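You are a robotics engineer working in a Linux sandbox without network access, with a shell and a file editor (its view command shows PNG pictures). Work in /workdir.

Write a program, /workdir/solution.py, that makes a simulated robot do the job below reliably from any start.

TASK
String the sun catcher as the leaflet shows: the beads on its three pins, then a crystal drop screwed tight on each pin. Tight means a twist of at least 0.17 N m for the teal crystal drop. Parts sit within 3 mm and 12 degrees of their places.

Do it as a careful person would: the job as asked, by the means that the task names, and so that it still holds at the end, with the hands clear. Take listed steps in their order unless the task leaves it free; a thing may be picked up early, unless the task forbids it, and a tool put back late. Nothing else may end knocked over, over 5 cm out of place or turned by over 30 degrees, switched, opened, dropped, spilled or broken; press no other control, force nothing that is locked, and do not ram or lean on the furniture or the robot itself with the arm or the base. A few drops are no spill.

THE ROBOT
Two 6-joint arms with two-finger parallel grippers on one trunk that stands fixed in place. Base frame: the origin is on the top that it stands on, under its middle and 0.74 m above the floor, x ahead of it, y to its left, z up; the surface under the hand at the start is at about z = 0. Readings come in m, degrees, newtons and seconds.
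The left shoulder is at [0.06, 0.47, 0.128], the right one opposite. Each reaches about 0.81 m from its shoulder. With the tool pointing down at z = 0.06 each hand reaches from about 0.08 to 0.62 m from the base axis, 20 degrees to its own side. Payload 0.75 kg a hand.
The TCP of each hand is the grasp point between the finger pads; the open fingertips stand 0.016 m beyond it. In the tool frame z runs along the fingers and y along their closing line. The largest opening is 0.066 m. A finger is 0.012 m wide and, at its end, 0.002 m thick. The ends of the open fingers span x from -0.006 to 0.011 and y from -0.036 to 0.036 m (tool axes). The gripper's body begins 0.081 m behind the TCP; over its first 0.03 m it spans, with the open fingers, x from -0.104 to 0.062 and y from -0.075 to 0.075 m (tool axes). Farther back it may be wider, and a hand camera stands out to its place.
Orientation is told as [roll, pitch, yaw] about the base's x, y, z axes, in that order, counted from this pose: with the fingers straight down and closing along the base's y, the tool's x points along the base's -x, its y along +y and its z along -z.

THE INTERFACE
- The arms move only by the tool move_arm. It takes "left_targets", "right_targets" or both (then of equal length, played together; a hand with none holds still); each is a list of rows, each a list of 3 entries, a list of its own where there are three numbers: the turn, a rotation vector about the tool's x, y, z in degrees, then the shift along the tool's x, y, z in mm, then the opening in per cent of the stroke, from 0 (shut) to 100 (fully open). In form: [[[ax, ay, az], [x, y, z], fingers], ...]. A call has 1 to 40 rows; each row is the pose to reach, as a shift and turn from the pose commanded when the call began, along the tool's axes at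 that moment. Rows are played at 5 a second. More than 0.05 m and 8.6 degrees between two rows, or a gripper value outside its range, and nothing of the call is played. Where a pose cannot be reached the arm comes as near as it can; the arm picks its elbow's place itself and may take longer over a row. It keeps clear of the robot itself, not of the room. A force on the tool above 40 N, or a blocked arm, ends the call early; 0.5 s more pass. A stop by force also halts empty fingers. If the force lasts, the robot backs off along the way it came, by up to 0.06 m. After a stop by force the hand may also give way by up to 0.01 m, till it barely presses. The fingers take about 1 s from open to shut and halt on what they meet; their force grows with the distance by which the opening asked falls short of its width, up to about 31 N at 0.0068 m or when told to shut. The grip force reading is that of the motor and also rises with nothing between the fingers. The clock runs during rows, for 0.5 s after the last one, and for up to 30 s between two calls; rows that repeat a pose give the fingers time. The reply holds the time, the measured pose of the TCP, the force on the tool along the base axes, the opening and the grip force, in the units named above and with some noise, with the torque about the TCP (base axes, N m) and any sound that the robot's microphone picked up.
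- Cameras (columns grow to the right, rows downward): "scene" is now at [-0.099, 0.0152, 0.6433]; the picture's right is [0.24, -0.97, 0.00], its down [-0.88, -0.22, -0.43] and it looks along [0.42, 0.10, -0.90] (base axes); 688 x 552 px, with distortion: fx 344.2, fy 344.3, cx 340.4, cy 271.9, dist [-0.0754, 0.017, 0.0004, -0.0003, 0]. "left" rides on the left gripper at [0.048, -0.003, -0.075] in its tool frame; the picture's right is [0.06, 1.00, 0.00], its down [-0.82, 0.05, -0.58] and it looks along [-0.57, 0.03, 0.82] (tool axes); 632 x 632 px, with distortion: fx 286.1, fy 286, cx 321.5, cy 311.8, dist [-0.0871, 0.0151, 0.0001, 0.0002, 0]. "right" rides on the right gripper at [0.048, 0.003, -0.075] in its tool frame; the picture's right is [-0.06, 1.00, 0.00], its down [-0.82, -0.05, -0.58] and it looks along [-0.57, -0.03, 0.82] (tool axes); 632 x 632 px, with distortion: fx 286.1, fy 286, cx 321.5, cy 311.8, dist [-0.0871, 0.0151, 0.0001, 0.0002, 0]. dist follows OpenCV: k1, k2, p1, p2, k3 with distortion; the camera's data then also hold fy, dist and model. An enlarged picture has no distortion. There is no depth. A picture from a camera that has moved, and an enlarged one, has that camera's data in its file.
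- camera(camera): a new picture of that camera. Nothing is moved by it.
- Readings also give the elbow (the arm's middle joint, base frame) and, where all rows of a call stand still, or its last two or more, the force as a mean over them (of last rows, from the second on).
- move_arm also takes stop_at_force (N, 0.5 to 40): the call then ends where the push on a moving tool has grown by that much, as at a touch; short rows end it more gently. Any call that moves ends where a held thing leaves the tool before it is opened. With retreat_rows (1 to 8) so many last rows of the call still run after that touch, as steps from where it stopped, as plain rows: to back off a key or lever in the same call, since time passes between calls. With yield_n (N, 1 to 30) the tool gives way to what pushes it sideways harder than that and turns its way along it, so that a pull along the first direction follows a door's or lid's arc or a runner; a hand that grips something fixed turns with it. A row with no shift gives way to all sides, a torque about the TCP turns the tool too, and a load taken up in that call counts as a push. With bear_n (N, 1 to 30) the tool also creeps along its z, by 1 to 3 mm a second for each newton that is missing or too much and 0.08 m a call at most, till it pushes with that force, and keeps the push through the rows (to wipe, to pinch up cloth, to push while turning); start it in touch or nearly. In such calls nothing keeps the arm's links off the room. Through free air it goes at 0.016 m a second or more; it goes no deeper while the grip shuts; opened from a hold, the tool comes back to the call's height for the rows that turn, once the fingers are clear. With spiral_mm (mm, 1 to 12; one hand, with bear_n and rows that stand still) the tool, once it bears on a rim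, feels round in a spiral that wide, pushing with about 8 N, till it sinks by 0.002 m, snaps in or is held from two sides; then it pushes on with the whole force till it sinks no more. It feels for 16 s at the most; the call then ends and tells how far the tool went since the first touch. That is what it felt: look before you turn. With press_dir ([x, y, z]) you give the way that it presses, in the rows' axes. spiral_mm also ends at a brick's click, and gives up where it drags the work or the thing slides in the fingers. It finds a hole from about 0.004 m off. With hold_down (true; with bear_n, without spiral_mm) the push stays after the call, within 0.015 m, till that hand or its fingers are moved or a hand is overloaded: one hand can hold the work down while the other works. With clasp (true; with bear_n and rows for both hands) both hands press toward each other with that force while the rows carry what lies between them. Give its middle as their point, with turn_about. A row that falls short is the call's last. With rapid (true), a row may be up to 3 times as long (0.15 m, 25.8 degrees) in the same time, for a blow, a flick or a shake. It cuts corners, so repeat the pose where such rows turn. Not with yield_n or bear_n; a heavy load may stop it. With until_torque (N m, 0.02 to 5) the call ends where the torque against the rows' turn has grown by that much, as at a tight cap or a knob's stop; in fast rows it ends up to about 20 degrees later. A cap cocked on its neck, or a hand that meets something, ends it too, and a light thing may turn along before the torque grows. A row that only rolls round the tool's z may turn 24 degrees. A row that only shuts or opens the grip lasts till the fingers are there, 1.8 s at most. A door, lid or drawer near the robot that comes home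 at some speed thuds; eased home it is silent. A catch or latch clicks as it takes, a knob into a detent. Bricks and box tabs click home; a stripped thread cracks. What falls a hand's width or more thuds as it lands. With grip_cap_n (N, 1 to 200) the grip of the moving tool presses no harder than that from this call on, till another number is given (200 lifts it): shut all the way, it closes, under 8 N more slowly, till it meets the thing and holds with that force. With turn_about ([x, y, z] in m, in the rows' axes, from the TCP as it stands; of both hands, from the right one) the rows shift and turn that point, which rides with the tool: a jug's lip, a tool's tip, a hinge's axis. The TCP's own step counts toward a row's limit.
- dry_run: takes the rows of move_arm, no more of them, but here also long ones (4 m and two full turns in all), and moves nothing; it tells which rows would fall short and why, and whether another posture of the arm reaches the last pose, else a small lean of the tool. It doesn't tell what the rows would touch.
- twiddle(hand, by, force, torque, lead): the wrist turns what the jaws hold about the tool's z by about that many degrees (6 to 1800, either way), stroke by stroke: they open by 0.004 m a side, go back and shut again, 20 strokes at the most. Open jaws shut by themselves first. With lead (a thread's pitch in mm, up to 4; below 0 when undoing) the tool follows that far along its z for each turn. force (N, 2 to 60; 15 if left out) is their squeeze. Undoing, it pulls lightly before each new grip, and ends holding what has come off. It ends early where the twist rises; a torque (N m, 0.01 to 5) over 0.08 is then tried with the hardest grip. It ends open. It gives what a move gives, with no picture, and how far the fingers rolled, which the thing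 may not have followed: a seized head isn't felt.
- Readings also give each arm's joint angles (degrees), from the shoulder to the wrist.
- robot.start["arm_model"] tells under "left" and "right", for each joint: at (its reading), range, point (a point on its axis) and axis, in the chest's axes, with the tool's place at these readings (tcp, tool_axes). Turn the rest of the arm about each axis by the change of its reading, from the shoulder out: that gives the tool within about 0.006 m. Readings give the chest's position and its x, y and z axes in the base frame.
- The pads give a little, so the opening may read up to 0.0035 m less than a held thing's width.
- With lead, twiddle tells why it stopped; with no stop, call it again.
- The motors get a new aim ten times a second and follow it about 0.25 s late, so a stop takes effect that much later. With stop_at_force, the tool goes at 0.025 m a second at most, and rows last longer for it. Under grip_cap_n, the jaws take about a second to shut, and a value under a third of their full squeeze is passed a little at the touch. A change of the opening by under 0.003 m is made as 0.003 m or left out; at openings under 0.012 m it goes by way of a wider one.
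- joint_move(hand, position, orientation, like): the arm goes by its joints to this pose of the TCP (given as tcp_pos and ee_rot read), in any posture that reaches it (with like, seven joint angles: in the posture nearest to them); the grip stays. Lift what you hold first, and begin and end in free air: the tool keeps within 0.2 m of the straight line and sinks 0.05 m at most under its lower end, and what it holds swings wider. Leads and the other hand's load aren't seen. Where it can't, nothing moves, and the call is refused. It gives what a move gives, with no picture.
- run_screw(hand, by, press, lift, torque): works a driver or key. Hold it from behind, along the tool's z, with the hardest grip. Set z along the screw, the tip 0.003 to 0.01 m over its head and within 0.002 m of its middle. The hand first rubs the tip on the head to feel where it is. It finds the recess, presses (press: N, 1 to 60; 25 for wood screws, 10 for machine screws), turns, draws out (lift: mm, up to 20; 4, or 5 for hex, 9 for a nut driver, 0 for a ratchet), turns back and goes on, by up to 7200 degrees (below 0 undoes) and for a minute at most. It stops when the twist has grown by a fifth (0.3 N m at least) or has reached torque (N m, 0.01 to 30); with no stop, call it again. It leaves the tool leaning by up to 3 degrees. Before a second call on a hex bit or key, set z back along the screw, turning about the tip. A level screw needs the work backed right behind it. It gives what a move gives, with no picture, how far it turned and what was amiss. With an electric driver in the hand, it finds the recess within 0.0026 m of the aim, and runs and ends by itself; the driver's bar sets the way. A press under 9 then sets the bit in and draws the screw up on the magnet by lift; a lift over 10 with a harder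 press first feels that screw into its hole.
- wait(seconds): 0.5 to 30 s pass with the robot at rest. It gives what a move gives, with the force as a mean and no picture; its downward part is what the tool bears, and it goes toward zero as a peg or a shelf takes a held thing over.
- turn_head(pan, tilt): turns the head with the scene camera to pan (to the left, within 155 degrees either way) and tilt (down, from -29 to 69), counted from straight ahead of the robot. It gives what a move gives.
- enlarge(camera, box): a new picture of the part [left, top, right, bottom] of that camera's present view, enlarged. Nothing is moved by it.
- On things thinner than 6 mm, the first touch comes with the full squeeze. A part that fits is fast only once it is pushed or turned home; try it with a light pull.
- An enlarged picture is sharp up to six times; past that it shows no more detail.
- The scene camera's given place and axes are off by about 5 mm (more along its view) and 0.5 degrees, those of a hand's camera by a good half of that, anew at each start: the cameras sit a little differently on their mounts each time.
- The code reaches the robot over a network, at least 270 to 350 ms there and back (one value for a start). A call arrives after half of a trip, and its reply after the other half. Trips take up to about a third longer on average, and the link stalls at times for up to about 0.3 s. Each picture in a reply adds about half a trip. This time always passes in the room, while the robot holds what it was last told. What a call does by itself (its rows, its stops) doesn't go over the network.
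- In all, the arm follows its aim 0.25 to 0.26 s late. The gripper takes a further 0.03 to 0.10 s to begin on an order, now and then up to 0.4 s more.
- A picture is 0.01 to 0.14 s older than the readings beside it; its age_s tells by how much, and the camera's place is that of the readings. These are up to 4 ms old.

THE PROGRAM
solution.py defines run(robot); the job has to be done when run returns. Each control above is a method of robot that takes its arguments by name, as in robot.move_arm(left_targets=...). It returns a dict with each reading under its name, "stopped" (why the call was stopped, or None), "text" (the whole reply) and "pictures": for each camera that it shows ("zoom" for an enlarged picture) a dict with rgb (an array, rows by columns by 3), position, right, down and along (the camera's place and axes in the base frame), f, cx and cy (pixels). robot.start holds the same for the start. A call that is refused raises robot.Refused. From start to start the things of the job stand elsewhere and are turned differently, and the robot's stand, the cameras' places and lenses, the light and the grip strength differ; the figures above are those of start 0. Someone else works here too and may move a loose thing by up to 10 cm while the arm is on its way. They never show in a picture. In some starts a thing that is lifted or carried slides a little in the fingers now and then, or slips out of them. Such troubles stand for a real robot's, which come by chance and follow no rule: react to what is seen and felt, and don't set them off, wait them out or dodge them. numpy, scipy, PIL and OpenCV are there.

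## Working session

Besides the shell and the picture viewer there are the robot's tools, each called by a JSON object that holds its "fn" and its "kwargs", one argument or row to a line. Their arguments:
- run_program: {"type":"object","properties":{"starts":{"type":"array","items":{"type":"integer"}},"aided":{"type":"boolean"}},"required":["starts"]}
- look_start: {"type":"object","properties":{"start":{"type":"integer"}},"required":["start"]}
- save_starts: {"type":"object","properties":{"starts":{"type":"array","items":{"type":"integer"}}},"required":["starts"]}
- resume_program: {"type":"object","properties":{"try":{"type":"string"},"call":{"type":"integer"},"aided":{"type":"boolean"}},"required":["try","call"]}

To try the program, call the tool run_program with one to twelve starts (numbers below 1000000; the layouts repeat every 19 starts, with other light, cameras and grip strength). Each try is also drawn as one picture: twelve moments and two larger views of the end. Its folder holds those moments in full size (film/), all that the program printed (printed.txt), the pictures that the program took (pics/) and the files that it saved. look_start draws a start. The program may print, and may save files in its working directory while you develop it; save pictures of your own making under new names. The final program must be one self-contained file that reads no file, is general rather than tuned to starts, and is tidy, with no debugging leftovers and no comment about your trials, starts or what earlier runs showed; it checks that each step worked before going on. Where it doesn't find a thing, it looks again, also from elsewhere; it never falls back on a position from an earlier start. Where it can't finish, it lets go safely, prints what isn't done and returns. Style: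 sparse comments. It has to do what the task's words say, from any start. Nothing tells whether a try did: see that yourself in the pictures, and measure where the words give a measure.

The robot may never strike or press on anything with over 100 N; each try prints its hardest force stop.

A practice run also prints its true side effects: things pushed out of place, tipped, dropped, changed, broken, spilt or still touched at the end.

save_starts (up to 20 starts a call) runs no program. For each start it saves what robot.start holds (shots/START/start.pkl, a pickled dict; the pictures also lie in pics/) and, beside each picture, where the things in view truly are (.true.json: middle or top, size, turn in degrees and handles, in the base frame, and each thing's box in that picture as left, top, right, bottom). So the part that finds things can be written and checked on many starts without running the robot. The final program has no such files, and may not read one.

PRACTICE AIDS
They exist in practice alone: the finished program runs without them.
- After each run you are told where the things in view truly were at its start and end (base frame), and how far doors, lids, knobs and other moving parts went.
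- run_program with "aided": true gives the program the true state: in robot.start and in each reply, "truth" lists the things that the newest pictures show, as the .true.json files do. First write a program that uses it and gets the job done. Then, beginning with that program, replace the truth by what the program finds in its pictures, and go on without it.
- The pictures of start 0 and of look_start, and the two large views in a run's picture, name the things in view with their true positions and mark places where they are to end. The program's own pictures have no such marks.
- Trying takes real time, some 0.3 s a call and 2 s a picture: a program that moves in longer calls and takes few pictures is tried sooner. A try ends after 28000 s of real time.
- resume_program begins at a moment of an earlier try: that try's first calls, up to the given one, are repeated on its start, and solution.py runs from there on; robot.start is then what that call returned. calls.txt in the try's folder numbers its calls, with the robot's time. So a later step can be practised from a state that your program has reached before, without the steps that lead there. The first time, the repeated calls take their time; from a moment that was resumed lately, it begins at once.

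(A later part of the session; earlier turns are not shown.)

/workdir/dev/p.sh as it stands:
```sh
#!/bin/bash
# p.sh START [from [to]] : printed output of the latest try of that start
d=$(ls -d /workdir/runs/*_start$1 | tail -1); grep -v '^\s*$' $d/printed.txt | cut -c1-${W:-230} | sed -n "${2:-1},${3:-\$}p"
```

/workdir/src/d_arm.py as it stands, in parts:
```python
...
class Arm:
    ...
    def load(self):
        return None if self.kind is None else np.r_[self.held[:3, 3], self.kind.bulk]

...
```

{"fn": "run_program", "kwargs": {
  "starts": [2,3,4,6,7,9,10,11,12,14,16,18]
}}

```text
start 2: the program ran to its end; ended at 1868 s after 1163 calls; force stops 0; side effects: none; picture: runs/017_start2/film.png
truly, at the start (base frame, m): gold spacer bead middle [0.368, 0.019, 0.005], turned 146.0 degrees; blue barrel bead middle [0.379, 0.137, 0.01], turned 92.0 degrees; white pearl bead middle [0.313, -0.199, 0.008], turned 27.0 degrees; green faceted bead middle [0.244, 0.406, 0.008], turned 53.0 degrees; gold spacer bead middle [0.081, 0.046, 0.005], turned 98.0 degrees; red round bead middle [0.233, 0.218, 0.009], turned -17.0 degrees; white pearl bead middle [0.416, -0.212, 0.008], turned -82.0 degrees; orange faceted bead middle [0.297, -0.079, 0.01], turned -47.0 degrees; white pearl bead middle [0.554, -0.198, 0.008], turned 111.0 degrees; blue barrel bead middle [0.194, -0.181, 0.01], turned -36.0 degrees; green faceted bead middle [0.117, 0.134, 0.008], turned -122.0 degrees; gold spacer bead middle [0.204, 0.051, 0.005], turned -170.0 degrees; blue barrel bead middle [0.206, 0.002, 0.01], turned 94.0 degrees; white pearl bead middle [0.366, 0.1, 0.008], turned 35.0 degrees; green faceted bead middle [0.151, 0.059, 0.008], turned -126.0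 degrees; teal crystal drop middle [0.229, -0.121, 0.01], turned -68.0 degrees
truly, at the end (base frame, m): gold spacer bead middle [0.284, 0.004, 0.051], turned 64.0 degrees; blue barrel bead middle [0.285, 0.06, 0.132], turned 78.0 degrees; white pearl bead middle [0.284, 0.059, 0.114], turned 86.0 degrees; green faceted bead middle [0.284, 0.114, 0.098], turned 126.0 degrees; gold spacer bead middle [0.284, 0.114, 0.051], turned 177.0 degrees; red round bead middle [0.284, 0.06, 0.064], turned -51.0 degrees; white pearl bead middle [0.283, 0.114, 0.083], turned 110.0 degrees; orange faceted bead middle [0.284, 0.06, 0.097], turned -50.0 degrees; white pearl bead middle [0.285, 0.006, 0.083], turned 150.0 degrees; blue barrel bead middle [0.284, 0.005, 0.066], turned 38.0 degrees; green faceted bead middle [0.284, 0.06, 0.149], turned -108.0 degrees; gold spacer bead middle [0.284, 0.059, 0.051], turned -117.0 degrees; blue barrel bead middle [0.283, 0.115, 0.066], turned -159.0 degrees; white pearl bead middle [0.284, 0.06, 0.08], turned -68.0 degrees; green faceted bead middle [0.285, 0.004, 0.098], turned -115.0 degrees; teal crystal drop middle [0.285, 0.005, 0.124], turned -36.0 degrees

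start 3: the program ran to its end; ended at 1641 s after 1004 calls; force stops 0; side effects: none; picture: runs/017_start3/film.png
truly, at the start (base frame, m): gold spacer bead middle [0.328, 0.341, 0.005], turned 51.0 degrees; blue barrel bead middle [0.413, 0.146, 0.01], turned 178.0 degrees; white pearl bead middle [0.117, -0.049, 0.008], turned -115.0 degrees; green faceted bead middle [0.434, -0.042, 0.008], turned 43.0 degrees; gold spacer bead middle [0.195, -0.073, 0.005], turned 22.0 degrees; red round bead middle [0.202, 0.208, 0.009], turned -133.0 degrees; white pearl bead middle [0.114, -0.145, 0.008], turned -76.0 degrees; orange faceted bead middle [0.387, 0.255, 0.01], turned 169.0 degrees; white pearl bead middle [0.459, -0.002, 0.008], turned -153.0 degrees; blue barrel bead middle [0.144, 0.01, 0.01], turned -136.0 degrees; green faceted bead middle [0.272, 0.366, 0.008], turned 28.0 degrees; gold spacer bead middle [0.241, 0.254, 0.005], turned -82.0 degrees; blue barrel bead middle [0.385, -0.219, 0.01], turned 82.0 degrees; white pearl bead middle [0.368, -0.179, 0.008], turned -105.0 degrees; green faceted bead middle [0.271, 0.21, 0.008], turned -139.0 degrees; teal crystal drop middle [0.155, 0.108, 0.01], turned 34.0 degrees
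truly, at the end (base frame, m): gold spacer bead middle [0.289, 0.115, 0.051], turned 65.0 degrees; blue barrel bead middle [0.288, 0.116, 0.066], turned 168.0 degrees; white pearl bead middle [0.287, 0.061, 0.08], turned -94.0 degrees; green faceted bead middle [0.285, 0.006, 0.098], turned 86.0 degrees; gold spacer bead middle [0.285, 0.006, 0.051], turned -38.0 degrees; red round bead middle [0.286, 0.061, 0.064], turned -95.0 degrees; white pearl bead middle [0.289, 0.115, 0.083], turned 22.0 degrees; orange faceted bead middle [0.286, 0.061, 0.097], turned 135.0 degrees; white pearl bead middle [0.287, 0.06, 0.114], turned -169.0 degrees; blue barrel bead middle [0.286, 0.06, 0.132], turned -122.0 degrees; green faceted bead middle [0.289, 0.116, 0.098], turned 39.0 degrees; gold spacer bead middle [0.285, 0.061, 0.051], turned -83.0 degrees; blue barrel bead middle [0.285, 0.006, 0.066], turned 126.0 degrees; white pearl bead middle [0.284, 0.006, 0.083], turned -55.0 degrees; green faceted bead middle [0.287, 0.06, 0.149], turned -157.0 degrees; teal crystal drop middle [-0.003, 0.061, 0.01], turned 34.0 degrees

start 4: the program ran to its end; ended at 1944 s after 1256 calls; force stops 0; side effects: none; picture: runs/017_start4/film.png
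truly, at the start (base frame, m): gold spacer bead middle [0.378, 0.396, 0.005], turned 117.0 degrees; blue barrel bead middle [0.203, 0.086, 0.01], turned 85.0 degrees; white pearl bead middle [0.362, 0.057, 0.008], turned -15.0 degrees; green faceted bead middle [0.314, 0.264, 0.008], turned -108.0 degrees; gold spacer bead middle [0.497, -0.218, 0.005], turned -131.0 degrees; red round bead middle [0.061, 0.268, 0.009], turned 157.0 degrees; white pearl bead middle [0.442, -0.256, 0.008], turned -33.0 degrees; orange faceted bead middle [0.241, 0.173, 0.01], turned 131.0 degrees; white pearl bead middle [0.131, -0.027, 0.008], turned -99.0 degrees; blue barrel bead middle [0.323, -0.237, 0.01], turned 173.0 degrees; green faceted bead middle [0.272, 0.306, 0.008], turned 0.0 degrees; gold spacer bead middle [0.412, 0.244, 0.005], turned 147.0 degrees; blue barrel bead middle [0.357, -0.147, 0.01], turned 3.0 degrees; white pearl bead middle [0.247, -0.258, 0.008], turned -172.0 degrees; green faceted bead middle [0.194, 0.129, 0.008], turned -103.0 degrees; teal crystal drop middle [0.294, -0.073, 0.01], turned -174.0 degrees
truly, at the end (base frame, m): gold spacer bead middle [0.282, 0.006, 0.051], turned -53.0 degrees; blue barrel bead middle [0.286, 0.061, 0.132], turned -177.0 degrees; white pearl bead middle [0.286, 0.061, 0.08], turned -30.0 degrees; green faceted bead middle [0.282, 0.005, 0.098], turned -144.0 degrees; gold spacer bead middle [0.287, 0.116, 0.051], turned 47.0 degrees; red round bead middle [0.285, 0.06, 0.064], turned -180.0 degrees; white pearl bead middle [0.287, 0.116, 0.083], turned 154.0 degrees; orange faceted bead middle [0.285, 0.06, 0.097], turned 151.0 degrees; white pearl bead middle [0.285, 0.062, 0.114], turned -90.0 degrees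; blue barrel bead middle [0.282, 0.007, 0.066], turned -140.0 degrees; green faceted bead middle [0.286, 0.062, 0.149], turned -36.0 degrees; gold spacer bead middle [0.285, 0.06, 0.051], turned 54.0 degrees; blue barrel bead middle [0.288, 0.116, 0.066], turned -178.0 degrees; white pearl bead middle [0.282, 0.006, 0.083], turned -93.0 degrees; green faceted bead middle [0.287, 0.117, 0.098], turned -92.0 degrees; teal crystal drop middle [0.285, 0.061, 0.175], turned 156.0 degrees

start 6: the program ran to its end; ended at 1795 s after 1162 calls; force stops 0; side effects: none; picture: runs/017_start6/film.png
truly, at the start (base frame, m): gold spacer bead middle [0.193, 0.111, 0.005], turned -172.0 degrees; blue barrel bead middle [0.365, -0.026, 0.01], turned -161.0 degrees; white pearl bead middle [0.442, -0.216, 0.008], turned -28.0 degrees; green faceted bead middle [0.401, 0.294, 0.008], turned 171.0 degrees; gold spacer bead middle [0.237, -0.171, 0.005], turned -51.0 degrees; red round bead middle [0.3, 0.217, 0.009], turned -24.0 degrees; white pearl bead middle [0.181, -0.121, 0.008], turned 170.0 degrees; orange faceted bead middle [0.086, 0.167, 0.01], turned 41.0 degrees; white pearl bead middle [0.203, 0.184, 0.008], turned 134.0 degrees; blue barrel bead middle [0.031, -0.068, 0.01], turned 51.0 degrees; green faceted bead middle [0.354, 0.028, 0.008], turned 162.0 degrees; gold spacer bead middle [0.153, 0.231, 0.005], turned -165.0 degrees; blue barrel bead middle [0.332, -0.126, 0.01], turned -76.0 degrees; white pearl bead middle [0.297, -0.278, 0.008], turned -76.0 degrees; green faceted bead middle [0.281, 0.305, 0.008], turned 7.0 degrees; teal crystal drop middle [0.147, -0.004, 0.01], turned -40.0 degrees
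truly, at the end (base frame, m): gold spacer bead middle [0.286, 0.115, 0.051], turned -49.0 degrees; blue barrel bead middle [0.286, 0.059, 0.132], turned -145.0 degrees; white pearl bead middle [0.285, 0.005, 0.083], turned 42.0 degrees; green faceted bead middle [0.286, 0.116, 0.098], turned 122.0 degrees; gold spacer bead middle [0.286, 0.005, 0.051], turned -6.0 degrees; red round bead middle [0.286, 0.06, 0.064], turned -42.0 degrees; white pearl bead middle [0.286, 0.06, 0.114], turned -177.0 degrees; orange faceted bead middle [0.285, 0.06, 0.097], turned 66.0 degrees; white pearl bead middle [0.285, 0.06, 0.08], turned 159.0 degrees; blue barrel bead middle [0.285, 0.115, 0.066], turned 157.0 degrees; green faceted bead middle [0.285, 0.005, 0.098], turned 100.0 degrees; gold spacer bead middle [0.285, 0.059, 0.051], turned -148.0 degrees; blue barrel bead middle [0.286, 0.005, 0.066], turned -12.0 degrees; white pearl bead middle [0.286, 0.116, 0.083], turned 100.0 degrees; green faceted bead middle [0.286, 0.06, 0.149], turned -24.0 degrees; teal crystal drop middle [0.285, 0.005, 0.124], turned -141.0 degrees

start 7: the program ran to its end; ended at 1763 s after 1143 calls; force stops 0; side effects: none; picture: runs/017_start7/film.png
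truly, at the start (base frame, m): gold spacer bead middle [0.411, 0.092, 0.005], turned 0.0 degrees; blue barrel bead middle [0.344, 0.276, 0.01], turned 114.0 degrees; white pearl bead middle [0.08, -0.208, 0.008], turned 122.0 degrees; green faceted bead middle [0.382, 0.01, 0.008], turned -32.0 degrees; gold spacer bead middle [0.093, -0.049, 0.005], turned -89.0 degrees; red round bead middle [0.174, 0.082, 0.009], turned -125.0 degrees; white pearl bead middle [0.405, -0.03, 0.008], turned -177.0 degrees; orange faceted bead middle [0.344, 0.324, 0.01], turned 105.0 degrees; white pearl bead middle [0.297, -0.236, 0.008], turned 99.0 degrees; blue barrel bead middle [0.219, 0.026, 0.01], turned -4.0 degrees; green faceted bead middle [0.269, 0.315, 0.008], turned -119.0 degrees; gold spacer bead middle [0.303, 0.198, 0.005], turned -35.0 degrees; blue barrel bead middle [0.382, 0.152, 0.01], turned -156.0 degrees; white pearl bead middle [0.135, 0.101, 0.008], turned 86.0 degrees; green faceted bead middle [0.216, 0.164, 0.008], turned -108.0 degrees; teal crystal drop middle [0.313, -0.135, 0.01], turned -23.0 degrees
truly, at the end (base frame, m): gold spacer bead middle [0.293, 0.116, 0.051], turned 90.0 degrees; blue barrel bead middle [0.288, 0.061, 0.132], turned 75.0 degrees; white pearl bead middle [0.292, 0.116, 0.083], turned -112.0 degrees; green faceted bead middle [0.285, 0.007, 0.098], turned -55.0 degrees; gold spacer bead middle [0.284, 0.006, 0.051], turned -177.0 degrees; red round bead middle [0.288, 0.062, 0.064], turned -129.0 degrees; white pearl bead middle [0.289, 0.061, 0.114], turned 174.0 degrees; orange faceted bead middle [0.289, 0.061, 0.097], turned 78.0 degrees; white pearl bead middle [0.285, 0.006, 0.083], turned 167.0 degrees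; blue barrel bead middle [0.284, 0.006, 0.066], turned 112.0 degrees; green faceted bead middle [0.292, 0.116, 0.098], turned -156.0 degrees; gold spacer bead middle [0.288, 0.061, 0.051], turned -52.0 degrees; blue barrel bead middle [0.292, 0.117, 0.066], turned -177.0 degrees; white pearl bead middle [0.289, 0.062, 0.08], turned 102.0 degrees; green faceted bead middle [0.289, 0.061, 0.149], turned -85.0 degrees; teal crystal drop middle [0.288, 0.061, 0.175], turned -142.0 degrees

start 9: the program ran to its end; ended at 1754 s after 1101 calls; force stops 0; side effects: none; picture: runs/017_start9/film.png
truly, at the start (base frame, m): gold spacer bead middle [0.221, 0.192, 0.005], turned -73.0 degrees; blue barrel bead middle [0.143, 0.279, 0.01], turned -174.0 degrees; white pearl bead middle [0.295, -0.162, 0.008], turned -169.0 degrees; green faceted bead middle [0.285, 0.3, 0.008], turned -21.0 degrees; gold spacer bead middle [0.391, 0.092, 0.005], turned -127.0 degrees; red round bead middle [0.449, 0.15, 0.009], turned -130.0 degrees; white pearl bead middle [0.384, -0.049, 0.008], turned -70.0 degrees; orange faceted bead middle [0.208, 0.127, 0.01], turned 71.0 degrees; white pearl bead middle [0.403, -0.15, 0.008], turned 113.0 degrees; blue barrel bead middle [0.153, 0.081, 0.01], turned -165.0 degrees; green faceted bead middle [0.185, 0.021, 0.008], turned 178.0 degrees; gold spacer bead middle [0.153, 0.22, 0.005], turned 12.0 degrees; blue barrel bead middle [0.384, 0.138, 0.01], turned -36.0 degrees; white pearl bead middle [0.153, -0.135, 0.008], turned 173.0 degrees; green faceted bead middle [0.391, 0.005, 0.008], turned 42.0 degrees; teal crystal drop middle [0.481, -0.174, 0.01], turned 154.0 degrees
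truly, at the end (base frame, m): gold spacer bead middle [0.29, 0.117, 0.051], turned 53.0 degrees; blue barrel bead middle [0.287, 0.061, 0.132], turned -178.0 degrees; white pearl bead middle [0.29, 0.117, 0.083], turned 1.0 degrees; green faceted bead middle [0.287, 0.06, 0.149], turned -52.0 degrees; gold spacer bead middle [0.283, 0.006, 0.051], turned -144.0 degrees; red round bead middle [0.287, 0.062, 0.064], turned -178.0 degrees; white pearl bead middle [0.287, 0.062, 0.08], turned -54.0 degrees; orange faceted bead middle [0.287, 0.061, 0.097], turned 146.0 degrees; white pearl bead middle [0.285, 0.006, 0.083], turned 170.0 degrees; blue barrel bead middle [0.289, 0.116, 0.066], turned -173.0 degrees; green faceted bead middle [0.29, 0.116, 0.098], turned 174.0 degrees; gold spacer bead middle [0.286, 0.06, 0.051], turned 15.0 degrees; blue barrel bead middle [0.285, 0.006, 0.066], turned -36.0 degrees; white pearl bead middle [0.286, 0.06, 0.114], turned -176.0 degrees; green faceted bead middle [0.285, 0.006, 0.098], turned 14.0 degrees; teal crystal drop middle [0.284, 0.006, 0.124], turned -158.0 degrees

start 10: the program ran to its end; ended at 1869 s after 1202 calls; force stops 0; side effects: none; picture: runs/017_start10/film.png
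truly, at the start (base frame, m): gold spacer bead middle [0.298, 0.223, 0.005], turned -27.0 degrees; blue barrel bead middle [0.355, 0.015, 0.01], turned -12.0 degrees; white pearl bead middle [0.127, -0.06, 0.008], turned -175.0 degrees; green faceted bead middle [0.181, 0.249, 0.008], turned 121.0 degrees; gold spacer bead middle [0.416, -0.031, 0.005], turned 65.0 degrees; red round bead middle [0.402, 0.024, 0.009], turned 150.0 degrees; white pearl bead middle [0.201, -0.111, 0.008], turned -145.0 degrees; orange faceted bead middle [0.157, 0.166, 0.01], turned -137.0 degrees; white pearl bead middle [0.042, -0.101, 0.008], turned 38.0 degrees; blue barrel bead middle [0.257, -0.14, 0.01], turned -137.0 degrees; green faceted bead middle [0.397, 0.132, 0.008], turned -62.0 degrees; gold spacer bead middle [0.316, 0.437, 0.005], turned 44.0 degrees; blue barrel bead middle [0.401, -0.257, 0.01], turned -165.0 degrees; white pearl bead middle [0.296, -0.23, 0.008], turned 91.0 degrees; green faceted bead middle [0.236, 0.192, 0.008], turned -39.0 degrees; teal crystal drop middle [0.343, -0.195, 0.01], turned -95.0 degrees
truly, at the end (base frame, m): gold spacer bead middle [0.283, 0.06, 0.051], turned -56.0 degrees; blue barrel bead middle [0.284, 0.06, 0.132], turned -49.0 degrees; white pearl bead middle [0.283, 0.061, 0.08], turned -99.0 degrees; green faceted bead middle [0.284, 0.06, 0.149], turned 115.0 degrees; gold spacer bead middle [0.282, 0.005, 0.051], turned 123.0 degrees; red round bead middle [0.283, 0.06, 0.064], turned 84.0 degrees; white pearl bead middle [0.283, 0.06, 0.114], turned -139.0 degrees; orange faceted bead middle [0.283, 0.06, 0.097], turned -120.0 degrees; white pearl bead middle [0.285, 0.115, 0.083], turned 123.0 degrees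; blue barrel bead middle [0.285, 0.115, 0.066], turned -87.0 degrees; green faceted bead middle [0.282, 0.005, 0.098], turned -81.0 degrees; gold spacer bead middle [0.284, 0.115, 0.051], turned 98.0 degrees; blue barrel bead middle [0.283, 0.005, 0.066], turned -99.0 degrees; white pearl bead middle [0.282, 0.005, 0.083], turned 157.0 degrees; green faceted bead middle [0.285, 0.115, 0.098], turned -59.0 degrees; teal crystal drop middle [0.283, 0.06, 0.175], turned -161.0 degrees

start 11: the program ran to its end; ended at 1624 s after 1047 calls; force stops 2, the hardest at 57 N; side effects: none; picture: runs/017_start11/film.png
truly, at the start (base frame, m): gold spacer bead middle [0.072, 0.017, 0.005], turned -161.0 degrees; blue barrel bead middle [0.362, 0.139, 0.01], turned -100.0 degrees; white pearl bead middle [0.256, -0.288, 0.008], turned -127.0 degrees; green faceted bead middle [0.203, 0.204, 0.008], turned 77.0 degrees; gold spacer bead middle [0.192, -0.208, 0.005], turned 113.0 degrees; red round bead middle [0.155, 0.109, 0.009], turned 66.0 degrees; white pearl bead middle [0.325, 0.081, 0.008], turned 147.0 degrees; orange faceted bead middle [0.376, 0.297, 0.01], turned -69.0 degrees; white pearl bead middle [0.271, -0.13, 0.008], turned -68.0 degrees; blue barrel bead middle [0.378, -0.015, 0.01], turned 3.0 degrees; green faceted bead middle [0.165, 0.161, 0.008], turned -10.0 degrees; gold spacer bead middle [0.278, 0.26, 0.005], turned -143.0 degrees; blue barrel bead middle [0.334, -0.298, 0.01], turned 108.0 degrees; white pearl bead middle [0.17, -0.252, 0.008], turned 126.0 degrees; green faceted bead middle [0.146, 0.005, 0.008], turned 107.0 degrees; teal crystal drop middle [0.221, -0.119, 0.01], turned 60.0 degrees
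truly, at the end (base frame, m): blue barrel bead middle [0.235, 0.061, 0.132], turned -114.0 degrees; white pearl bead middle [0.236, 0.005, 0.083], turned -44.0 degrees; green faceted bead middle [0.236, 0.061, 0.149], turned 62.0 degrees; red round bead middle [0.235, 0.06, 0.064], turned 92.0 degrees; orange faceted bead middle [0.236, 0.061, 0.097], turned -108.0 degrees; white pearl bead middle [0.236, 0.061, 0.114], turned -83.0 degrees; blue barrel bead middle [0.236, 0.116, 0.066], turned -11.0 degrees; green faceted bead middle [0.237, 0.115, 0.098], turned 31.0 degrees; blue barrel bead middle [0.236, 0.005, 0.066], turned -171.0 degrees; white pearl bead middle [0.237, 0.116, 0.083], turned -43.0 degrees; green faceted bead middle [0.235, 0.006, 0.098], turned 89.0 degrees; teal crystal drop middle [0.404, 0.324, 0.01], turned 29.0 degrees; teal crystal drop middle [0.156, 0.382, 0.01], turned -173.0 degrees; teal crystal drop middle [0.236, 0.115, 0.124], turned -126.0 degrees; white pearl button middle [0.251, -0.418, 0.006], turned -62.0 degrees; oval red stone middle [0.308, -0.418, 0.006], turned -82.0 degrees

start 12: the program ran to its end; ended at 1861 s after 1218 calls; force stops 0; side effects: none; picture: runs/017_start12/film.png
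truly, at the start (base frame, m): gold spacer bead middle [0.214, 0.014, 0.005], turned -75.0 degrees; blue barrel bead middle [0.41, 0.368, 0.01], turned -120.0 degrees; white pearl bead middle [0.408, -0.23, 0.008], turned -63.0 degrees; green faceted bead middle [0.185, -0.046, 0.008], turned -61.0 degrees; gold spacer bead middle [0.209, -0.12, 0.005], turned -85.0 degrees; red round bead middle [0.31, 0.267, 0.009], turned 125.0 degrees; white pearl bead middle [0.191, 0.094, 0.008], turned 67.0 degrees; orange faceted bead middle [0.252, 0.288, 0.01], turned -165.0 degrees; white pearl bead middle [0.196, -0.182, 0.008], turned -126.0 degrees; blue barrel bead middle [0.371, 0.003, 0.01], turned -166.0 degrees; green faceted bead middle [0.163, 0.203, 0.008], turned 151.0 degrees; gold spacer bead middle [0.429, 0.248, 0.005], turned 179.0 degrees; blue barrel bead middle [0.361, -0.123, 0.01], turned -170.0 degrees; white pearl bead middle [0.411, -0.08, 0.008], turned -141.0 degrees; green faceted bead middle [0.101, 0.048, 0.008], turned -88.0 degrees; teal crystal drop middle [0.15, -0.12, 0.01], turned -159.0 degrees
truly, at the end (base frame, m): gold spacer bead middle [0.282, 0.066, 0.051], turned -11.0 degrees; blue barrel bead middle [0.283, 0.065, 0.132], turned -168.0 degrees; white pearl bead middle [0.28, 0.011, 0.083], turned 23.0 degrees; green faceted bead middle [0.28, 0.011, 0.098], turned -51.0 degrees; gold spacer bead middle [0.281, 0.012, 0.051], turned 135.0 degrees; red round bead middle [0.283, 0.065, 0.064], turned 87.0 degrees; white pearl bead middle [0.283, 0.066, 0.08], turned 81.0 degrees; orange faceted bead middle [0.282, 0.065, 0.097], turned 169.0 degrees; white pearl bead middle [0.284, 0.122, 0.083], turned -84.0 degrees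; blue barrel bead middle [0.285, 0.122, 0.066], turned -159.0 degrees; green faceted bead middle [0.283, 0.065, 0.149], turned 101.0 degrees; gold spacer bead middle [0.285, 0.12, 0.051], turned -98.0 degrees; blue barrel bead middle [0.28, 0.011, 0.066], turned -136.0 degrees; white pearl bead middle [0.283, 0.066, 0.114], turned -144.0 degrees; green faceted bead middle [0.284, 0.121, 0.098], turned -31.0 degrees; teal crystal drop middle [0.282, 0.066, 0.175], turned -128.0 degrees

start 14: the program ran to its end; ended at 1710 s after 1072 calls; force stops 0; side effects: none; picture: runs/017_start14/film.png
truly, at the start (base frame, m): gold spacer bead middle [0.211, 0.308, 0.005], turned 23.0 degrees; blue barrel bead middle [0.242, 0.204, 0.01], turned 86.0 degrees; white pearl bead middle [0.211, -0.141, 0.008], turned -144.0 degrees; green faceted bead middle [0.282, 0.308, 0.008], turned 75.0 degrees; gold spacer bead middle [0.194, -0.229, 0.005], turned -21.0 degrees; red round bead middle [0.443, 0.287, 0.009], turned -111.0 degrees; white pearl bead middle [0.287, -0.125, 0.008], turned 89.0 degrees; orange faceted bead middle [0.194, 0.071, 0.01], turned -66.0 degrees; white pearl bead middle [0.402, -0.194, 0.008], turned -141.0 degrees; blue barrel bead middle [0.272, -0.199, 0.01], turned -77.0 degrees; green faceted bead middle [0.404, 0.06, 0.008], turned 137.0 degrees; gold spacer bead middle [0.365, 0.386, 0.005], turned 115.0 degrees; blue barrel bead middle [0.359, 0.015, 0.01], turned 104.0 degrees; white pearl bead middle [0.258, -0.279, 0.008], turned -171.0 degrees; green faceted bead middle [0.133, 0.086, 0.008], turned -54.0 degrees; teal crystal drop middle [0.384, -0.122, 0.01], turned 76.0 degrees
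truly, at the end (base frame, m): gold spacer bead middle [0.284, 0.061, 0.051], turned 6.0 degrees; blue barrel bead middle [0.284, 0.06, 0.132], turned 52.0 degrees; white pearl bead middle [0.285, 0.06, 0.114], turned -135.0 degrees; green faceted bead middle [0.285, 0.061, 0.149], turned 39.0 degrees; gold spacer bead middle [0.284, 0.006, 0.051], turned 40.0 degrees; red round bead middle [0.284, 0.06, 0.064], turned -106.0 degrees; white pearl bead middle [0.285, 0.06, 0.08], turned 124.0 degrees; orange faceted bead middle [0.285, 0.059, 0.097], turned -68.0 degrees; white pearl bead middle [0.286, 0.114, 0.083], turned 48.0 degrees; blue barrel bead middle [0.284, 0.005, 0.066], turned -35.0 degrees; green faceted bead middle [0.283, 0.004, 0.098], turned -137.0 degrees; gold spacer bead middle [0.286, 0.116, 0.051], turned -179.0 degrees; blue barrel bead middle [0.285, 0.115, 0.066], turned 148.0 degrees; white pearl bead middle [0.283, 0.006, 0.083], turned -95.0 degrees; green faceted bead middle [0.286, 0.114, 0.098], turned -37.0 degrees; teal crystal drop middle [0.284, 0.06, 0.175], turned 174.0 degrees

start 16: the program ran to its end; ended at 1570 s after 1098 calls; force stops 1, the hardest at 40 N; side effects: sc drop0 is still touched; sc vice is still touched; sc bead23 is still touched; picture: runs/017_start16/film.png
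truly, at the start (base frame, m): gold spacer bead middle [0.494, 0.315, 0.005], turned -99.0 degrees; blue barrel bead middle [0.129, 0.366, 0.01], turned -119.0 degrees; white pearl bead middle [0.239, -0.193, 0.008], turned 17.0 degrees; green faceted bead middle [0.285, 0.225, 0.008], turned -8.0 degrees; gold spacer bead middle [0.11, -0.01, 0.005], turned 5.0 degrees; red round bead middle [0.255, 0.397, 0.009], turned 16.0 degrees; white pearl bead middle [0.04, -0.159, 0.008], turned 119.0 degrees; orange faceted bead middle [0.156, 0.266, 0.01], turned -109.0 degrees; white pearl bead middle [0.282, 0.184, 0.008], turned -35.0 degrees; blue barrel bead middle [0.33, 0.094, 0.01], turned -92.0 degrees; green faceted bead middle [0.095, 0.061, 0.008], turned -22.0 degrees; gold spacer bead middle [0.37, 0.371, 0.005], turned 106.0 degrees; blue barrel bead middle [0.123, 0.132, 0.01], turned 26.0 degrees; white pearl bead middle [0.345, -0.074, 0.008], turned 90.0 degrees; green faceted bead middle [0.266, 0.295, 0.008], turned -10.0 degrees; teal crystal drop middle [0.278, -0.239, 0.01], turned 42.0 degrees
truly, at the end (base frame, m): gold spacer bead middle [0.263, 0.005, 0.06], turned -75.0 degrees; blue barrel bead middle [0.27, 0.005, 0.073], turned -110.0 degrees; white pearl bead middle [0.277, 0.006, 0.089], turned -15.0 degrees; green faceted bead middle [0.281, 0.115, 0.103], turned 4.0 degrees; gold spacer bead middle [0.262, 0.114, 0.06], turned 93.0 degrees; white pearl bead middle [0.275, 0.114, 0.089], turned -125.0 degrees; blue barrel bead middle [0.268, 0.115, 0.073], turned 27.0 degrees; teal crystal drop middle [0.125, 0.058, 0.024], turned 0.0 degrees; teal crystal drop middle [0.293, 0.116, 0.126], turned 93.0 degrees; teal crystal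 drop middle [0.295, 0.006, 0.126], turned 42.0 degrees; stringing vice middle [0.276, 0.06, 0.088], turned -89.0 degrees; purple round bead middle [0.185, -0.066, 0.009], turned 64.0 degrees; purple round bead middle [0.292, -0.065, 0.009], turned -71.0 degrees; black barrel bead middle [0.341, 0.189, 0.01], turned 155.0 degrees; sun catcher leaflet middle [0.509, 0.05, 0.133], turned -85.0 degrees; yellow seed bead jar middle [0.615, 0.47, 0.042], turned -99.0 degrees

start 18: the program ran to its end; ended at 846 s after 585 calls; force stops 0; side effects: sc drop1 is still touched; picture: runs/017_start18/film.png
truly, at the start (base frame, m): gold spacer bead middle [0.08, 0.242, 0.005], turned -169.0 degrees; blue barrel bead middle [0.296, 0.302, 0.01], turned 51.0 degrees; white pearl bead middle [0.269, -0.132, 0.008], turned -92.0 degrees; green faceted bead middle [0.237, 0.294, 0.008], turned -61.0 degrees; gold spacer bead middle [0.151, -0.159, 0.005], turned -39.0 degrees; red round bead middle [0.397, 0.427, 0.009], turned 106.0 degrees; white pearl bead middle [0.388, -0.082, 0.008], turned 164.0 degrees; orange faceted bead middle [0.311, 0.382, 0.01], turned -144.0 degrees; white pearl bead middle [0.281, -0.015, 0.008], turned 127.0 degrees; blue barrel bead middle [0.381, 0.207, 0.01], turned -95.0 degrees; green faceted bead middle [0.163, 0.25, 0.008], turned 113.0 degrees; gold spacer bead middle [0.161, 0.344, 0.005], turned -93.0 degrees; blue barrel bead middle [0.167, 0.151, 0.01], turned -32.0 degrees; white pearl bead middle [0.107, 0.156, 0.008], turned 100.0 degrees; green faceted bead middle [0.077, 0.326, 0.008], turned -88.0 degrees; teal crystal drop middle [0.425, -0.029, 0.01], turned 38.0 degrees
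truly, at the end (base frame, m): blue barrel bead middle [0.285, 0.16, 0.132], turned 37.0 degrees; white pearl bead middle [0.285, 0.105, 0.083], turned -3.0 degrees; green faceted bead middle [0.286, 0.214, 0.098], turned 13.0 degrees; red round bead middle [0.285, 0.16, 0.064], turned 65.0 degrees; white pearl bead middle [0.285, 0.215, 0.083], turned -136.0 degrees; orange faceted bead middle [0.284, 0.16, 0.097], turned -175.0 degrees; white pearl bead middle [0.284, 0.16, 0.114], turned 142.0 degrees; blue barrel bead middle [0.284, 0.106, 0.066], turned -111.0 degrees; green faceted bead middle [0.285, 0.159, 0.149], turned 131.0 degrees; blue barrel bead middle [0.285, 0.216, 0.066], turned 1.0 degrees; green faceted bead middle [0.286, 0.105, 0.098], turned -72.0 degrees; teal crystal drop middle [0.425, -0.029, 0.01], turned 38.0 degrees; teal crystal drop middle [0.24, 0.483, 0.216], turned 84.0 degrees; teal crystal drop middle [0.429, 0.529, 0.01], turned 111.0 degrees; setting slate middle [0.32, -0.48, 0.01], turned -90.0 degrees; square green stone middle [0.239, -0.315, 0.006], turned -70.0 degrees
```

```bash
cd /workdir && for s in 2 3 4 6 7 9 10 11 12 14 16 18; do echo "== $s"; dev/p.sh $s | grep -E "Trouble|TWIST|Not done|Giving|strung and|Traceback|Error" | cut -c1-170 | uniq -c | head -24; done
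```

```text
== 2
      1 Trouble: neither hand can get at a white part.
      1 Trouble: the right arm has no clear way.
      1 Trouble: neither hand can get at a teal part.
      1 TWIST pin 1 0.31 idle 0.08 t 1178.9
      2 Trouble: neither hand can get at a teal part.
      1 TWIST pin 2 0.26 idle 0.08 t 1510.2
      1 Trouble: neither hand can get at a teal part.
      7 Trouble: no teal part is in sight.
      1 Giving up: the same step failed again and again.
      1 Not done: the middle pin lacks its tight drop.
== 3
      1 Trouble: a white part is not where it was seen.
      1 TWIST pin 1 0.31 idle 0.07 t 1099.2
      1 Trouble: a teal part is not where it was seen.
      1 TWIST pin 2 0.27 idle 0.07 t 1426.1
      4 Trouble: neither hand can get at a teal part.
      4 Trouble: no teal part is in sight.
      1 Giving up: the same step failed again and again.
      1 Not done: the middle pin lacks its tight drop.
== 4
      2 Trouble: a gold part is not where it was seen.
      1 Trouble: a white part is not where it was seen.
      1 TWIST pin 1 0.28 idle 0.08 t 1344.5
      1 TWIST pin 2 0.29 idle 0.08 t 1638.5
      1 TWIST pin 0 0.27 idle 0.08 t 1932.0
      1 The sun catcher is strung and its drops are tight.
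== 6
      1 Trouble: a white part is not where it was seen.
      1 TWIST pin 1 0.26 idle 0.08 t 1228.6
      1 TWIST pin 2 0.24 idle 0.08 t 1545.3
      1 Trouble: a teal part is not where it was seen.
      4 Trouble: neither hand can get at a teal part.
      3 Trouble: no teal part is in sight.
      1 Giving up: the same step failed again and again.
      1 Not done: the middle pin lacks its tight drop.
== 7
      1 TWIST pin 1 0.25 idle 0.08 t 1128.7
      1 TWIST pin 2 0.22 idle 0.08 t 1454.4
      1 TWIST pin 0 0.24 idle 0.08 t 1750.3
      1 The sun catcher is strung and its drops are tight.
== 9
      1 Trouble: neither hand can get at a gold part.
      1 Trouble: neither hand can get at a teal part.
      1 TWIST pin 1 0.28 idle 0.08 t 1086.0
      3 Trouble: neither hand can get at a teal part.
      1 TWIST pin 2 0.28 idle 0.08 t 1363.0
      8 Trouble: no teal part is in sight.
      1 Giving up: the same step failed again and again.
      1 Not done: the middle pin lacks its tight drop.
== 10
      1 Trouble: neither hand can get at a gold part.
      1 TWIST pin 1 0.22 idle 0.08 t 1185.9
      1 TWIST pin 2 0.26 idle 0.07 t 1531.8
      1 TWIST pin 0 0.24 idle 0.07 t 1855.9
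      1 The sun catcher is strung and its drops are tight.
== 11
      1 Trouble: a red part is not where it was seen.
      1 Trouble: a white part is not where it was seen.
      1 TWIST pin 1 0.28 idle 0.07 t 1256.1
      3 Trouble: neither hand can get at a teal part.
      2 Trouble: a teal part is not where it was seen.
      1 Trouble: neither hand can get at a teal part.
      1 Trouble: the left arm was stopped: stopped in row 3 (left hand): the force on the tool passed its limit at 40 N (the readings are from after the stop); the commanded pose
      1 Trouble: the left arm was stopped: stopped in row 7 (left hand): the force on the tool passed its limit at 57 N (the readings are from after the stop); the commanded pose
      1 Giving up: the same step failed again and again.
      1 Not done: the middle pin lacks its tight drop.
      1 Not done: the right pin lacks its tight drop.
== 12
      1 TWIST pin 1 0.29 idle 0.08 t 1077.2
      1 Trouble: a teal part is not where it was seen.
      1 Trouble: the teal part does not come to sit well in the hand.
      1 TWIST pin 2 0.27 idle 0.09 t 1540.0
      1 TWIST pin 0 0.32 idle 0.08 t 1848.6
      1 The sun catcher is strung and its drops are tight.
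== 14
      1 TWIST pin 1 0.29 idle 0.09 t 1174.1
      1 TWIST pin 2 0.29 idle 0.08 t 1433.6
      1 TWIST pin 0 0.28 idle 0.08 t 1697.4
      1 The sun catcher is strung and its drops are tight.
== 16
      2 Trouble: neither hand can get at a blue part.
      3 Trouble: the left arm has no clear way.
      1 Trouble: a white part is not where it was seen.
      1 TWIST pin 1 0.23 idle 0.08 t 1237.5
      1 TWIST pin 2 0.24 idle 0.08 t 1519.9
      1 Trouble: the right arm was stopped: stopped in row 4 (right hand): the force on the tool passed its limit at 40 N (the readings are from after the stop); the commanded po
      7 Trouble: the right arm has no clear way.
      1 Giving up: the same step failed again and again.
      2 Trouble: the right arm has no clear way.
      1 Not done: the middle pin lacks its tight drop.
== 18
      1 Trouble: a white part is not where it was seen.
      1 Trouble: a pose is out of the left arm's reach.
      7 Trouble: there is no place to put the teal part.
      1 Giving up: the same step failed again and again.
      1 Trouble: there is no place to put the teal part.
      1 Not done: the middle pin lacks its tight drop.
      1 Not done: the left pin lacks its tight drop.
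      1 Not done: the right pin lacks its tight drop.
```

```bash
cd /workdir && for s in 2 3 6 9; do echo "== $s"; dev/p.sh $s | grep -nE "^dry|neither|^plan teal|^map|not where" | cut -c1-210 | awk '{k=$0; sub(/^[0-9]+:/,"",k); if(k!=p) print; p=k}' | grep -vE "^[0-9]+:map.*gold" | head -22; done
```

```text
== 2
2:map [282.9  57.2] teal:293,271 teal:229,-121 teal:111,354 red:357,-419 red:234,218 orange:298,-80 orange:239,-359 green:244,405 green:239,-416 green:151,58 green:117,133 blue:382,137 blue:207,1 blue:195,-184 
13:map [283.7  59.8] teal:294,274 teal:230,-118 teal:112,357 red:357,-416 red:234,221 orange:299,-78 orange:239,-356 green:245,408 green:240,-413 green:152,61 green:118,136 blue:383,139 blue:208,3 blue:196,-181
322:Trouble: neither hand can get at a white part.
325:map [282.3  59.3] teal:293,273 teal:228,-118 teal:112,356 red:354,-417 orange:237,-356 green:237,-413 green:150,61 purple:355,-353 purple:342,-64 purple:298,-357 purple:234,-65 white:551,-201 white:300,-419
330:map [282.3  59.3] teal:293,273 teal:228,-118 teal:112,356 red:354,-417 orange:237,-356 green:237,-413 green:150,61 purple:355,-354 purple:342,-64 purple:298,-357 purple:235,-65 white:551,-201 white:300,-419
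406:dry left hand would fall short: row 3, 4, 5, 6 (row 3: the arm would meet the robot's body; short by 0.01 m and 1.0 degrees; no clear 
407:dry left hand would fall short: row 5, 6 (row 5: the arm would meet the robot's body; short by 0.007 m and 0.0 degrees; another postur
408:plan teal [111.6 356.3   8. ] left 20.41 [ 70.6  -0.4 137.8  -3.4  83.4  -1.3] t 931.1
411:dry left hand would fall short: row 1, 2, 3, 4, 5, 6 (row 1: the arm would meet the robot's body; short by 0.006 m and 14.0 degrees; n
412:dry left hand would fall short: row 1, 2, 3, 4, 5, 6 (row 1: the arm would meet the robot's body; short by 0.002 m and 7.0 degrees; no
413:dry left hand would fall short: row 1, 2, 3, 4, 5, 6 (row 1: the arm would meet the robot's body; short by 0.002 m and 8.0 degrees; no
414:dry left hand would fall short: row 1, 2, 3, 4, 5, 6 (row 1: the arm would meet the robot's body; short by 0.005 m and 13.0 degrees; n
415:Trouble: neither hand can get at a teal part.
416:dry left hand would fall short: row 3 (row 3: the arm would meet the robot's body; short by 0.021 m and 7.0 degrees; another posture o
419:map [282.2  59.2] teal:293,274 teal:228,-118 teal:105,352 red:354,-417 orange:237,-356 green:237,-413 purple:355,-353 purple:342,-64 purple:298,-357 purple:234,-65 white:299,-419 black:392,190
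420:plan teal [293.2 273.5   8. ] left 0.01 [ 40.2  -0.8 124.9  -0.4  54.9  -3.1] t 947.7
423:plan teal [290.5 272.7  10.2] left 17.95 [ 63.   16.6 115.1 -34.4  79.3 144.6] t 953.9
426:plan teal [290.7 272.9  10.5] left 16.74 [ 62.9  16.6 115.1 -34.4  79.3 144.6] t 962.7
434:plan teal [280.4 268.6  18.7] left 0.04 [ 42.5  -1.9 126.2  -0.4  54.7 -30.8] t 991.6
437:plan teal [280.3 268.2  18.2] left 0.0 [ 42.6  -1.9 126.2  -0.4  54.7 -30.7] t 996.7
477:map [283.   59.5] teal:228,-118 teal:105,352 red:354,-417 orange:237,-356 green:237,-413 purple:355,-353 purple:342,-64 purple:298,-357 purple:234,-65 white:300,-419 black:391,190
478:dry left hand would fall short: row 3, 4, 5, 6 (row 3: the arm would meet the robot's body; short by 0.038 m and 7.0 degrees; no clear
== 3
2:map [280.8  55.1] teal:409,351 teal:306,298 teal:152,105 red:350,-421 red:201,206 orange:387,252 orange:233,-360 green:431,-47 green:272,363 green:270,207 green:234,-417 blue:414,143 blue:383,-224 blue:142,8 
13:map [279.4  57.3] teal:407,354 teal:304,300 teal:150,107 red:350,-418 red:199,208 orange:385,255 orange:233,-358 green:430,-44 green:270,365 green:268,209 green:234,-414 blue:412,146 blue:383,-221 blue:141,1
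205:Trouble: a white part is not where it was seen.
208:map [279.9  56.5] teal:408,353 teal:304,299 teal:151,106 red:351,-419 orange:233,-359 green:431,-45 green:271,364 green:234,-415 blue:383,-222 purple:351,-356 purple:339,-67 purple:294,-359 purple:232,-67 g
364:plan teal [304.1 299.2   8. ] left 0.06 [ 35.3  -1.3 125.8  -1.3  55.8  80.1] t 863.9
367:plan teal [299.4 298.2  11. ] left 18.21 [ 21.6  22.8 104.7  18.9  90.5  24.4] t 870.5
370:plan teal [299.6 297.8  11.2] left 17.55 [ 21.7  22.8 104.6  18.9  90.6  24.4] t 876.6
378:plan teal [310.5 239.7  20.1] left 0.03 [  43.     5.6  116.7   -1.4   58.  -137.2] t 903.7
381:plan teal [310.4 239.7  19.3] left 0.0 [  43.     5.6  116.7   -1.4   57.9 -137.2] t 908.8
432:map [285.4  59.8] teal:410,356 teal:154,108 red:356,-417 orange:239,-356 green:239,-413 purple:357,-353 purple:343,-64 purple:300,-357 purple:236,-65 white:302,-418 black:393,190
433:plan teal [153.7 108.1   8. ] left 0.03 [ 75.9  11.3 109.1  -1.3  60.    0.7] t 1110.5
436:plan teal [153.9 107.7   9.4] left 24.59 [ 76.1  12.  109.3  -1.4  59.  -69.8] t 1118.4
439:plan teal [153.9 107.4   9.4] left 24.0 [ 76.2  12.  109.2  -1.4  59.1 -69.8] t 1125.5
447:plan teal [ 99.2 119.   11.9] right 17.02 [ 75.8  33.2  86.1  52.7  37.3 -77. ] t 777.0
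449:Trouble: a teal part is not where it was seen.
452:map [285.4  59.8] teal:409,356 teal:-2,62 red:356,-417 orange:239,-356 green:239,-413 purple:357,-353 purple:343,-64 purple:300,-357 purple:236,-65 white:302,-418 black:393,191
453:plan teal [409.5 356.4   8. ] left 0.06 [ 18.4  10.2 110.6  -1.3  59.5   3.2] t 1162.7
456:plan teal [408.6 353.7  11.8] left 17.28 [ 39.    4.1 133.7 -66.4  41.3 -65.9] t 1184.0
459:plan teal [409.  354.8  11.3] left 16.82 [ 38.8   4.1 133.7 -66.5  41.2 -65.8] t 1194.8
467:plan teal [401.3 329.3  19.8] left 0.03 [ 22.7  10.3 110.1  -1.3  59.8 127.5] t 1224.1
470:plan teal [401.4 327.6  19.9] left 0.0 [ 23.   10.4 109.9  -1.3  59.9 127.8] t 1230.8
521:map [285.5  59.5] teal:-2,62 red:356,-417 orange:239,-356 green:239,-413 purple:357,-353 purple:344,-64 purple:300,-357 purple:236,-65 white:302,-419 black:393,190
== 6
2:map [285.   55.6] teal:375,109 teal:148,-5 teal:103,69 red:358,-420 red:303,215 orange:241,-360 orange:89,165 green:403,292 green:356,26 green:284,304 green:241,-416 blue:370,-28 blue:336,-129 blue:33,-71 pur
13:map [292.2  64.3] teal:382,118 teal:155,4 teal:109,77 red:366,-411 red:310,224 orange:248,-351 orange:96,173 green:410,301 green:364,35 green:291,312 green:248,-407 blue:377,-20 blue:344,-121 blue:41,-62 pur
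234:Trouble: a white part is not where it was seen.
397:plan teal [107.2  76.4   8. ] left 0.04 [ 81.4  13.6 104.7   5.2  62.3   3.7] t 951.9
400:plan teal [105.5  70.4  11.1] left 17.5 [ 99.9   7.5 128.6 -62.3  41.2 108.3] t 956.9
403:plan teal [104.4  69.6  11.5] left 16.98 [100.1   7.6 128.4 -62.1  41.4 108.2] t 965.0
411:plan teal [129.7  88.6  19.7] left 0.08 [ 77.9  12.1 106.7   5.2  61.8 -59.8] t 996.5
414:plan teal [131.   89.5  19.3] left 0.0 [ 77.7  12.  106.9   5.2  61.7 -60. ] t 1003.3
458:map [289.6  62.3] teal:152,2 red:360,-413 orange:243,-352 green:243,-409 purple:361,-350 purple:349,-61 purple:304,-353 purple:242,-62 white:306,-415 black:400,193
459:plan teal [151.9   2.5   8. ] left 0.06 [ 77.1  27.5  82.5   5.2  70.6 -15.6] t 1239.0
462:plan teal [150.4  -2.4  10.7] left 24.41 [77.3 28.9 81.   5.3 70.7 34.2] t 1247.0
465:plan teal [150.4  -2.4  10.6] left 24.0 [77.3 28.9 80.9  5.3 70.7 34.3] t 1252.7
473:plan teal [161.1  58.8  10.2] left 16.94 [ 92.3  11.9 122.2 -58.7  44.6 107.1] t 1277.4
476:plan teal [162.5  61.   11.1] left 16.4 [ 92.2  11.3 122.6 -58.6  44.6 107. ] t 1281.3
484:plan teal [161.   58.7  19.3] left 0.05 [ 74.4  18.1  97.7   5.2  64.8 -63.3] t 1314.5
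487:plan teal [162.1  59.4  18.8] left 0.0 [ 74.3  18.   97.8   5.2  64.7 -63.4] t 1321.3
531:map [289.6  62.3] red:360,-413 orange:243,-352 green:243,-409 purple:361,-350 purple:349,-61 purple:304,-353 purple:242,-62 white:306,-415 black:400,193
533:plan teal [376.4 115.    8. ] left 0.07 [46.5 27.3 82.7  5.3 70.5 88.7] t 1563.2
536:plan teal [376.9 112.    9.6] left 29.37 [48.3 22.7 92.2  0.8 56.5 19.7] t 1567.0
539:plan teal [377.  112.    9.5] left 28.74 [48.3 22.7 92.2  0.7 56.5 19.7] t 1574.6
547:plan teal [311.1 209.6  12.7] left 16.73 [ 24.5   0.6 137.3  72.4  39.3  62.6] t 1604.8
549:Trouble: a teal part is not where it was seen.
== 9
2:map [281.2  63.4] teal:487,-172 teal:348,346 teal:171,390 red:448,156 red:356,-412 orange:238,-352 orange:208,133 green:390,9 green:283,306 green:239,-409 green:183,26 blue:385,145 blue:152,86 blue:142,286 pu
13:map [283.2  59.4] teal:488,-177 teal:352,342 teal:174,387 red:451,151 red:355,-417 orange:238,-356 orange:210,129 green:392,5 green:286,302 green:238,-413 green:185,22 blue:388,140 blue:154,83 blue:145,283 p
263:Trouble: neither hand can get at a gold part.
373:dry left hand would fall short: row 4, 5, 6 (row 4: the arm would meet the robot's body; short by 0.036 m and 0.0 degrees; no clear po
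375:dry left hand would fall short: row 4, 6 (row 4: the arm would meet the robot's body; short by 0.018 m and 0.0 degrees; no clear postu
376:dry left hand would fall short: row 4, 5, 6 (row 4: the arm would meet the robot's body; short by 0.018 m and 0.0 degrees; no clear po
377:dry left hand would fall short: row 6 (row 6: the arm would meet the robot's body; short by 0.017 m and 0.0 degrees; no clear posture 
379:plan teal [173.3 386.5   8. ] left 17.49 [ 33.2   2.3 134.    1.8  84.9   2.8] t 853.2
382:dry left hand would fall short: row 1, 2, 3, 4, 5, 6 (row 1: the arm would meet the robot's body; short by 0.003 m and 5.0 degrees; no
383:dry left hand would fall short: row 2, 3, 4, 5, 6 (row 2: the arm would meet the robot's body; short by 0.003 m and 39.0 degrees; no c
384:dry left hand would fall short: row 2, 3, 4, 5, 6 (row 2: the arm would meet the robot's body; short by 0.003 m and 34.0 degrees; no c
385:dry left hand would fall short: row 1, 2, 3, 4, 5, 6 (row 1: the arm would meet the robot's body; short by 0.007 m and 15.0 degrees; n
386:Trouble: neither hand can get at a teal part.
389:map [281.   58.6] teal:485,-178 teal:351,341 teal:167,378 red:352,-418 orange:234,-357 green:235,-413 purple:353,-354 purple:341,-64 purple:295,-358 purple:233,-65 white:298,-419 black:391,189
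390:plan teal [350.8 340.7   8. ] left 0.02 [ 23.9   1.6 121.6  -0.4  56.1  -5.4] t 869.3
393:plan teal [343.2 338.6   9.5] left 17.46 [24.7 29.6 92.3 -0.2 99.3  0.8] t 875.5
396:plan teal [343.2 338.5   9.9] left 19.18 [24.7 29.6 92.3 -0.2 99.4  0.8] t 882.2
404:plan teal [310.2 299.2  18.1] left 0.02 [  34.3   -1.   124.9   -0.4   55.3 -145.1] t 908.6
407:plan teal [310.9 298.9  17.8] left 0.0 [  34.2   -0.8  124.8   -0.4   55.3 -145.1] t 913.3
447:map [283.8  59.4] teal:485,-178 teal:167,378 red:352,-418 orange:234,-357 green:235,-414 purple:353,-354 purple:341,-64 purple:295,-358 purple:233,-65 white:298,-419 black:391,189
448:dry left hand would fall short: row 3, 4, 5, 6 (row 3: the arm would meet the robot's body; short by 0.014 m and 5.0 degrees; no clear
449:dry left hand would fall short: row 3, 4, 5, 6 (row 3: the arm would meet the robot's body; short by 0.011 m and 7.0 degrees; no clear
```

```bash
cd /workdir && python3 - <<'EOF'
import json,glob
for s in range(19):
    f=glob.glob(f'shots/{s}/**/*scene*.true.json',recursive=True)[0]
    T=json.load(open(f))
    T=T if isinstance(T,list) else T.get('things',T)
    out=[]
    for t in T:
        n=t['name']
        if 'drop' in n or 'vice' in n:
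            p=t.get('middle') or t.get('top'); out.append('%s(%d,%d)%d'%(n[:4],p[0]*1000,p[1]*1000,t.get('turn',t.get('turn_deg',0)) or 0))
    print(s,' '.join(out))
print(T[0])
EOF
```

```text
Traceback (most recent call last):
  File "<stdin>", line 10, in <module>
TypeError: 'NoneType' object is not subscriptable
```

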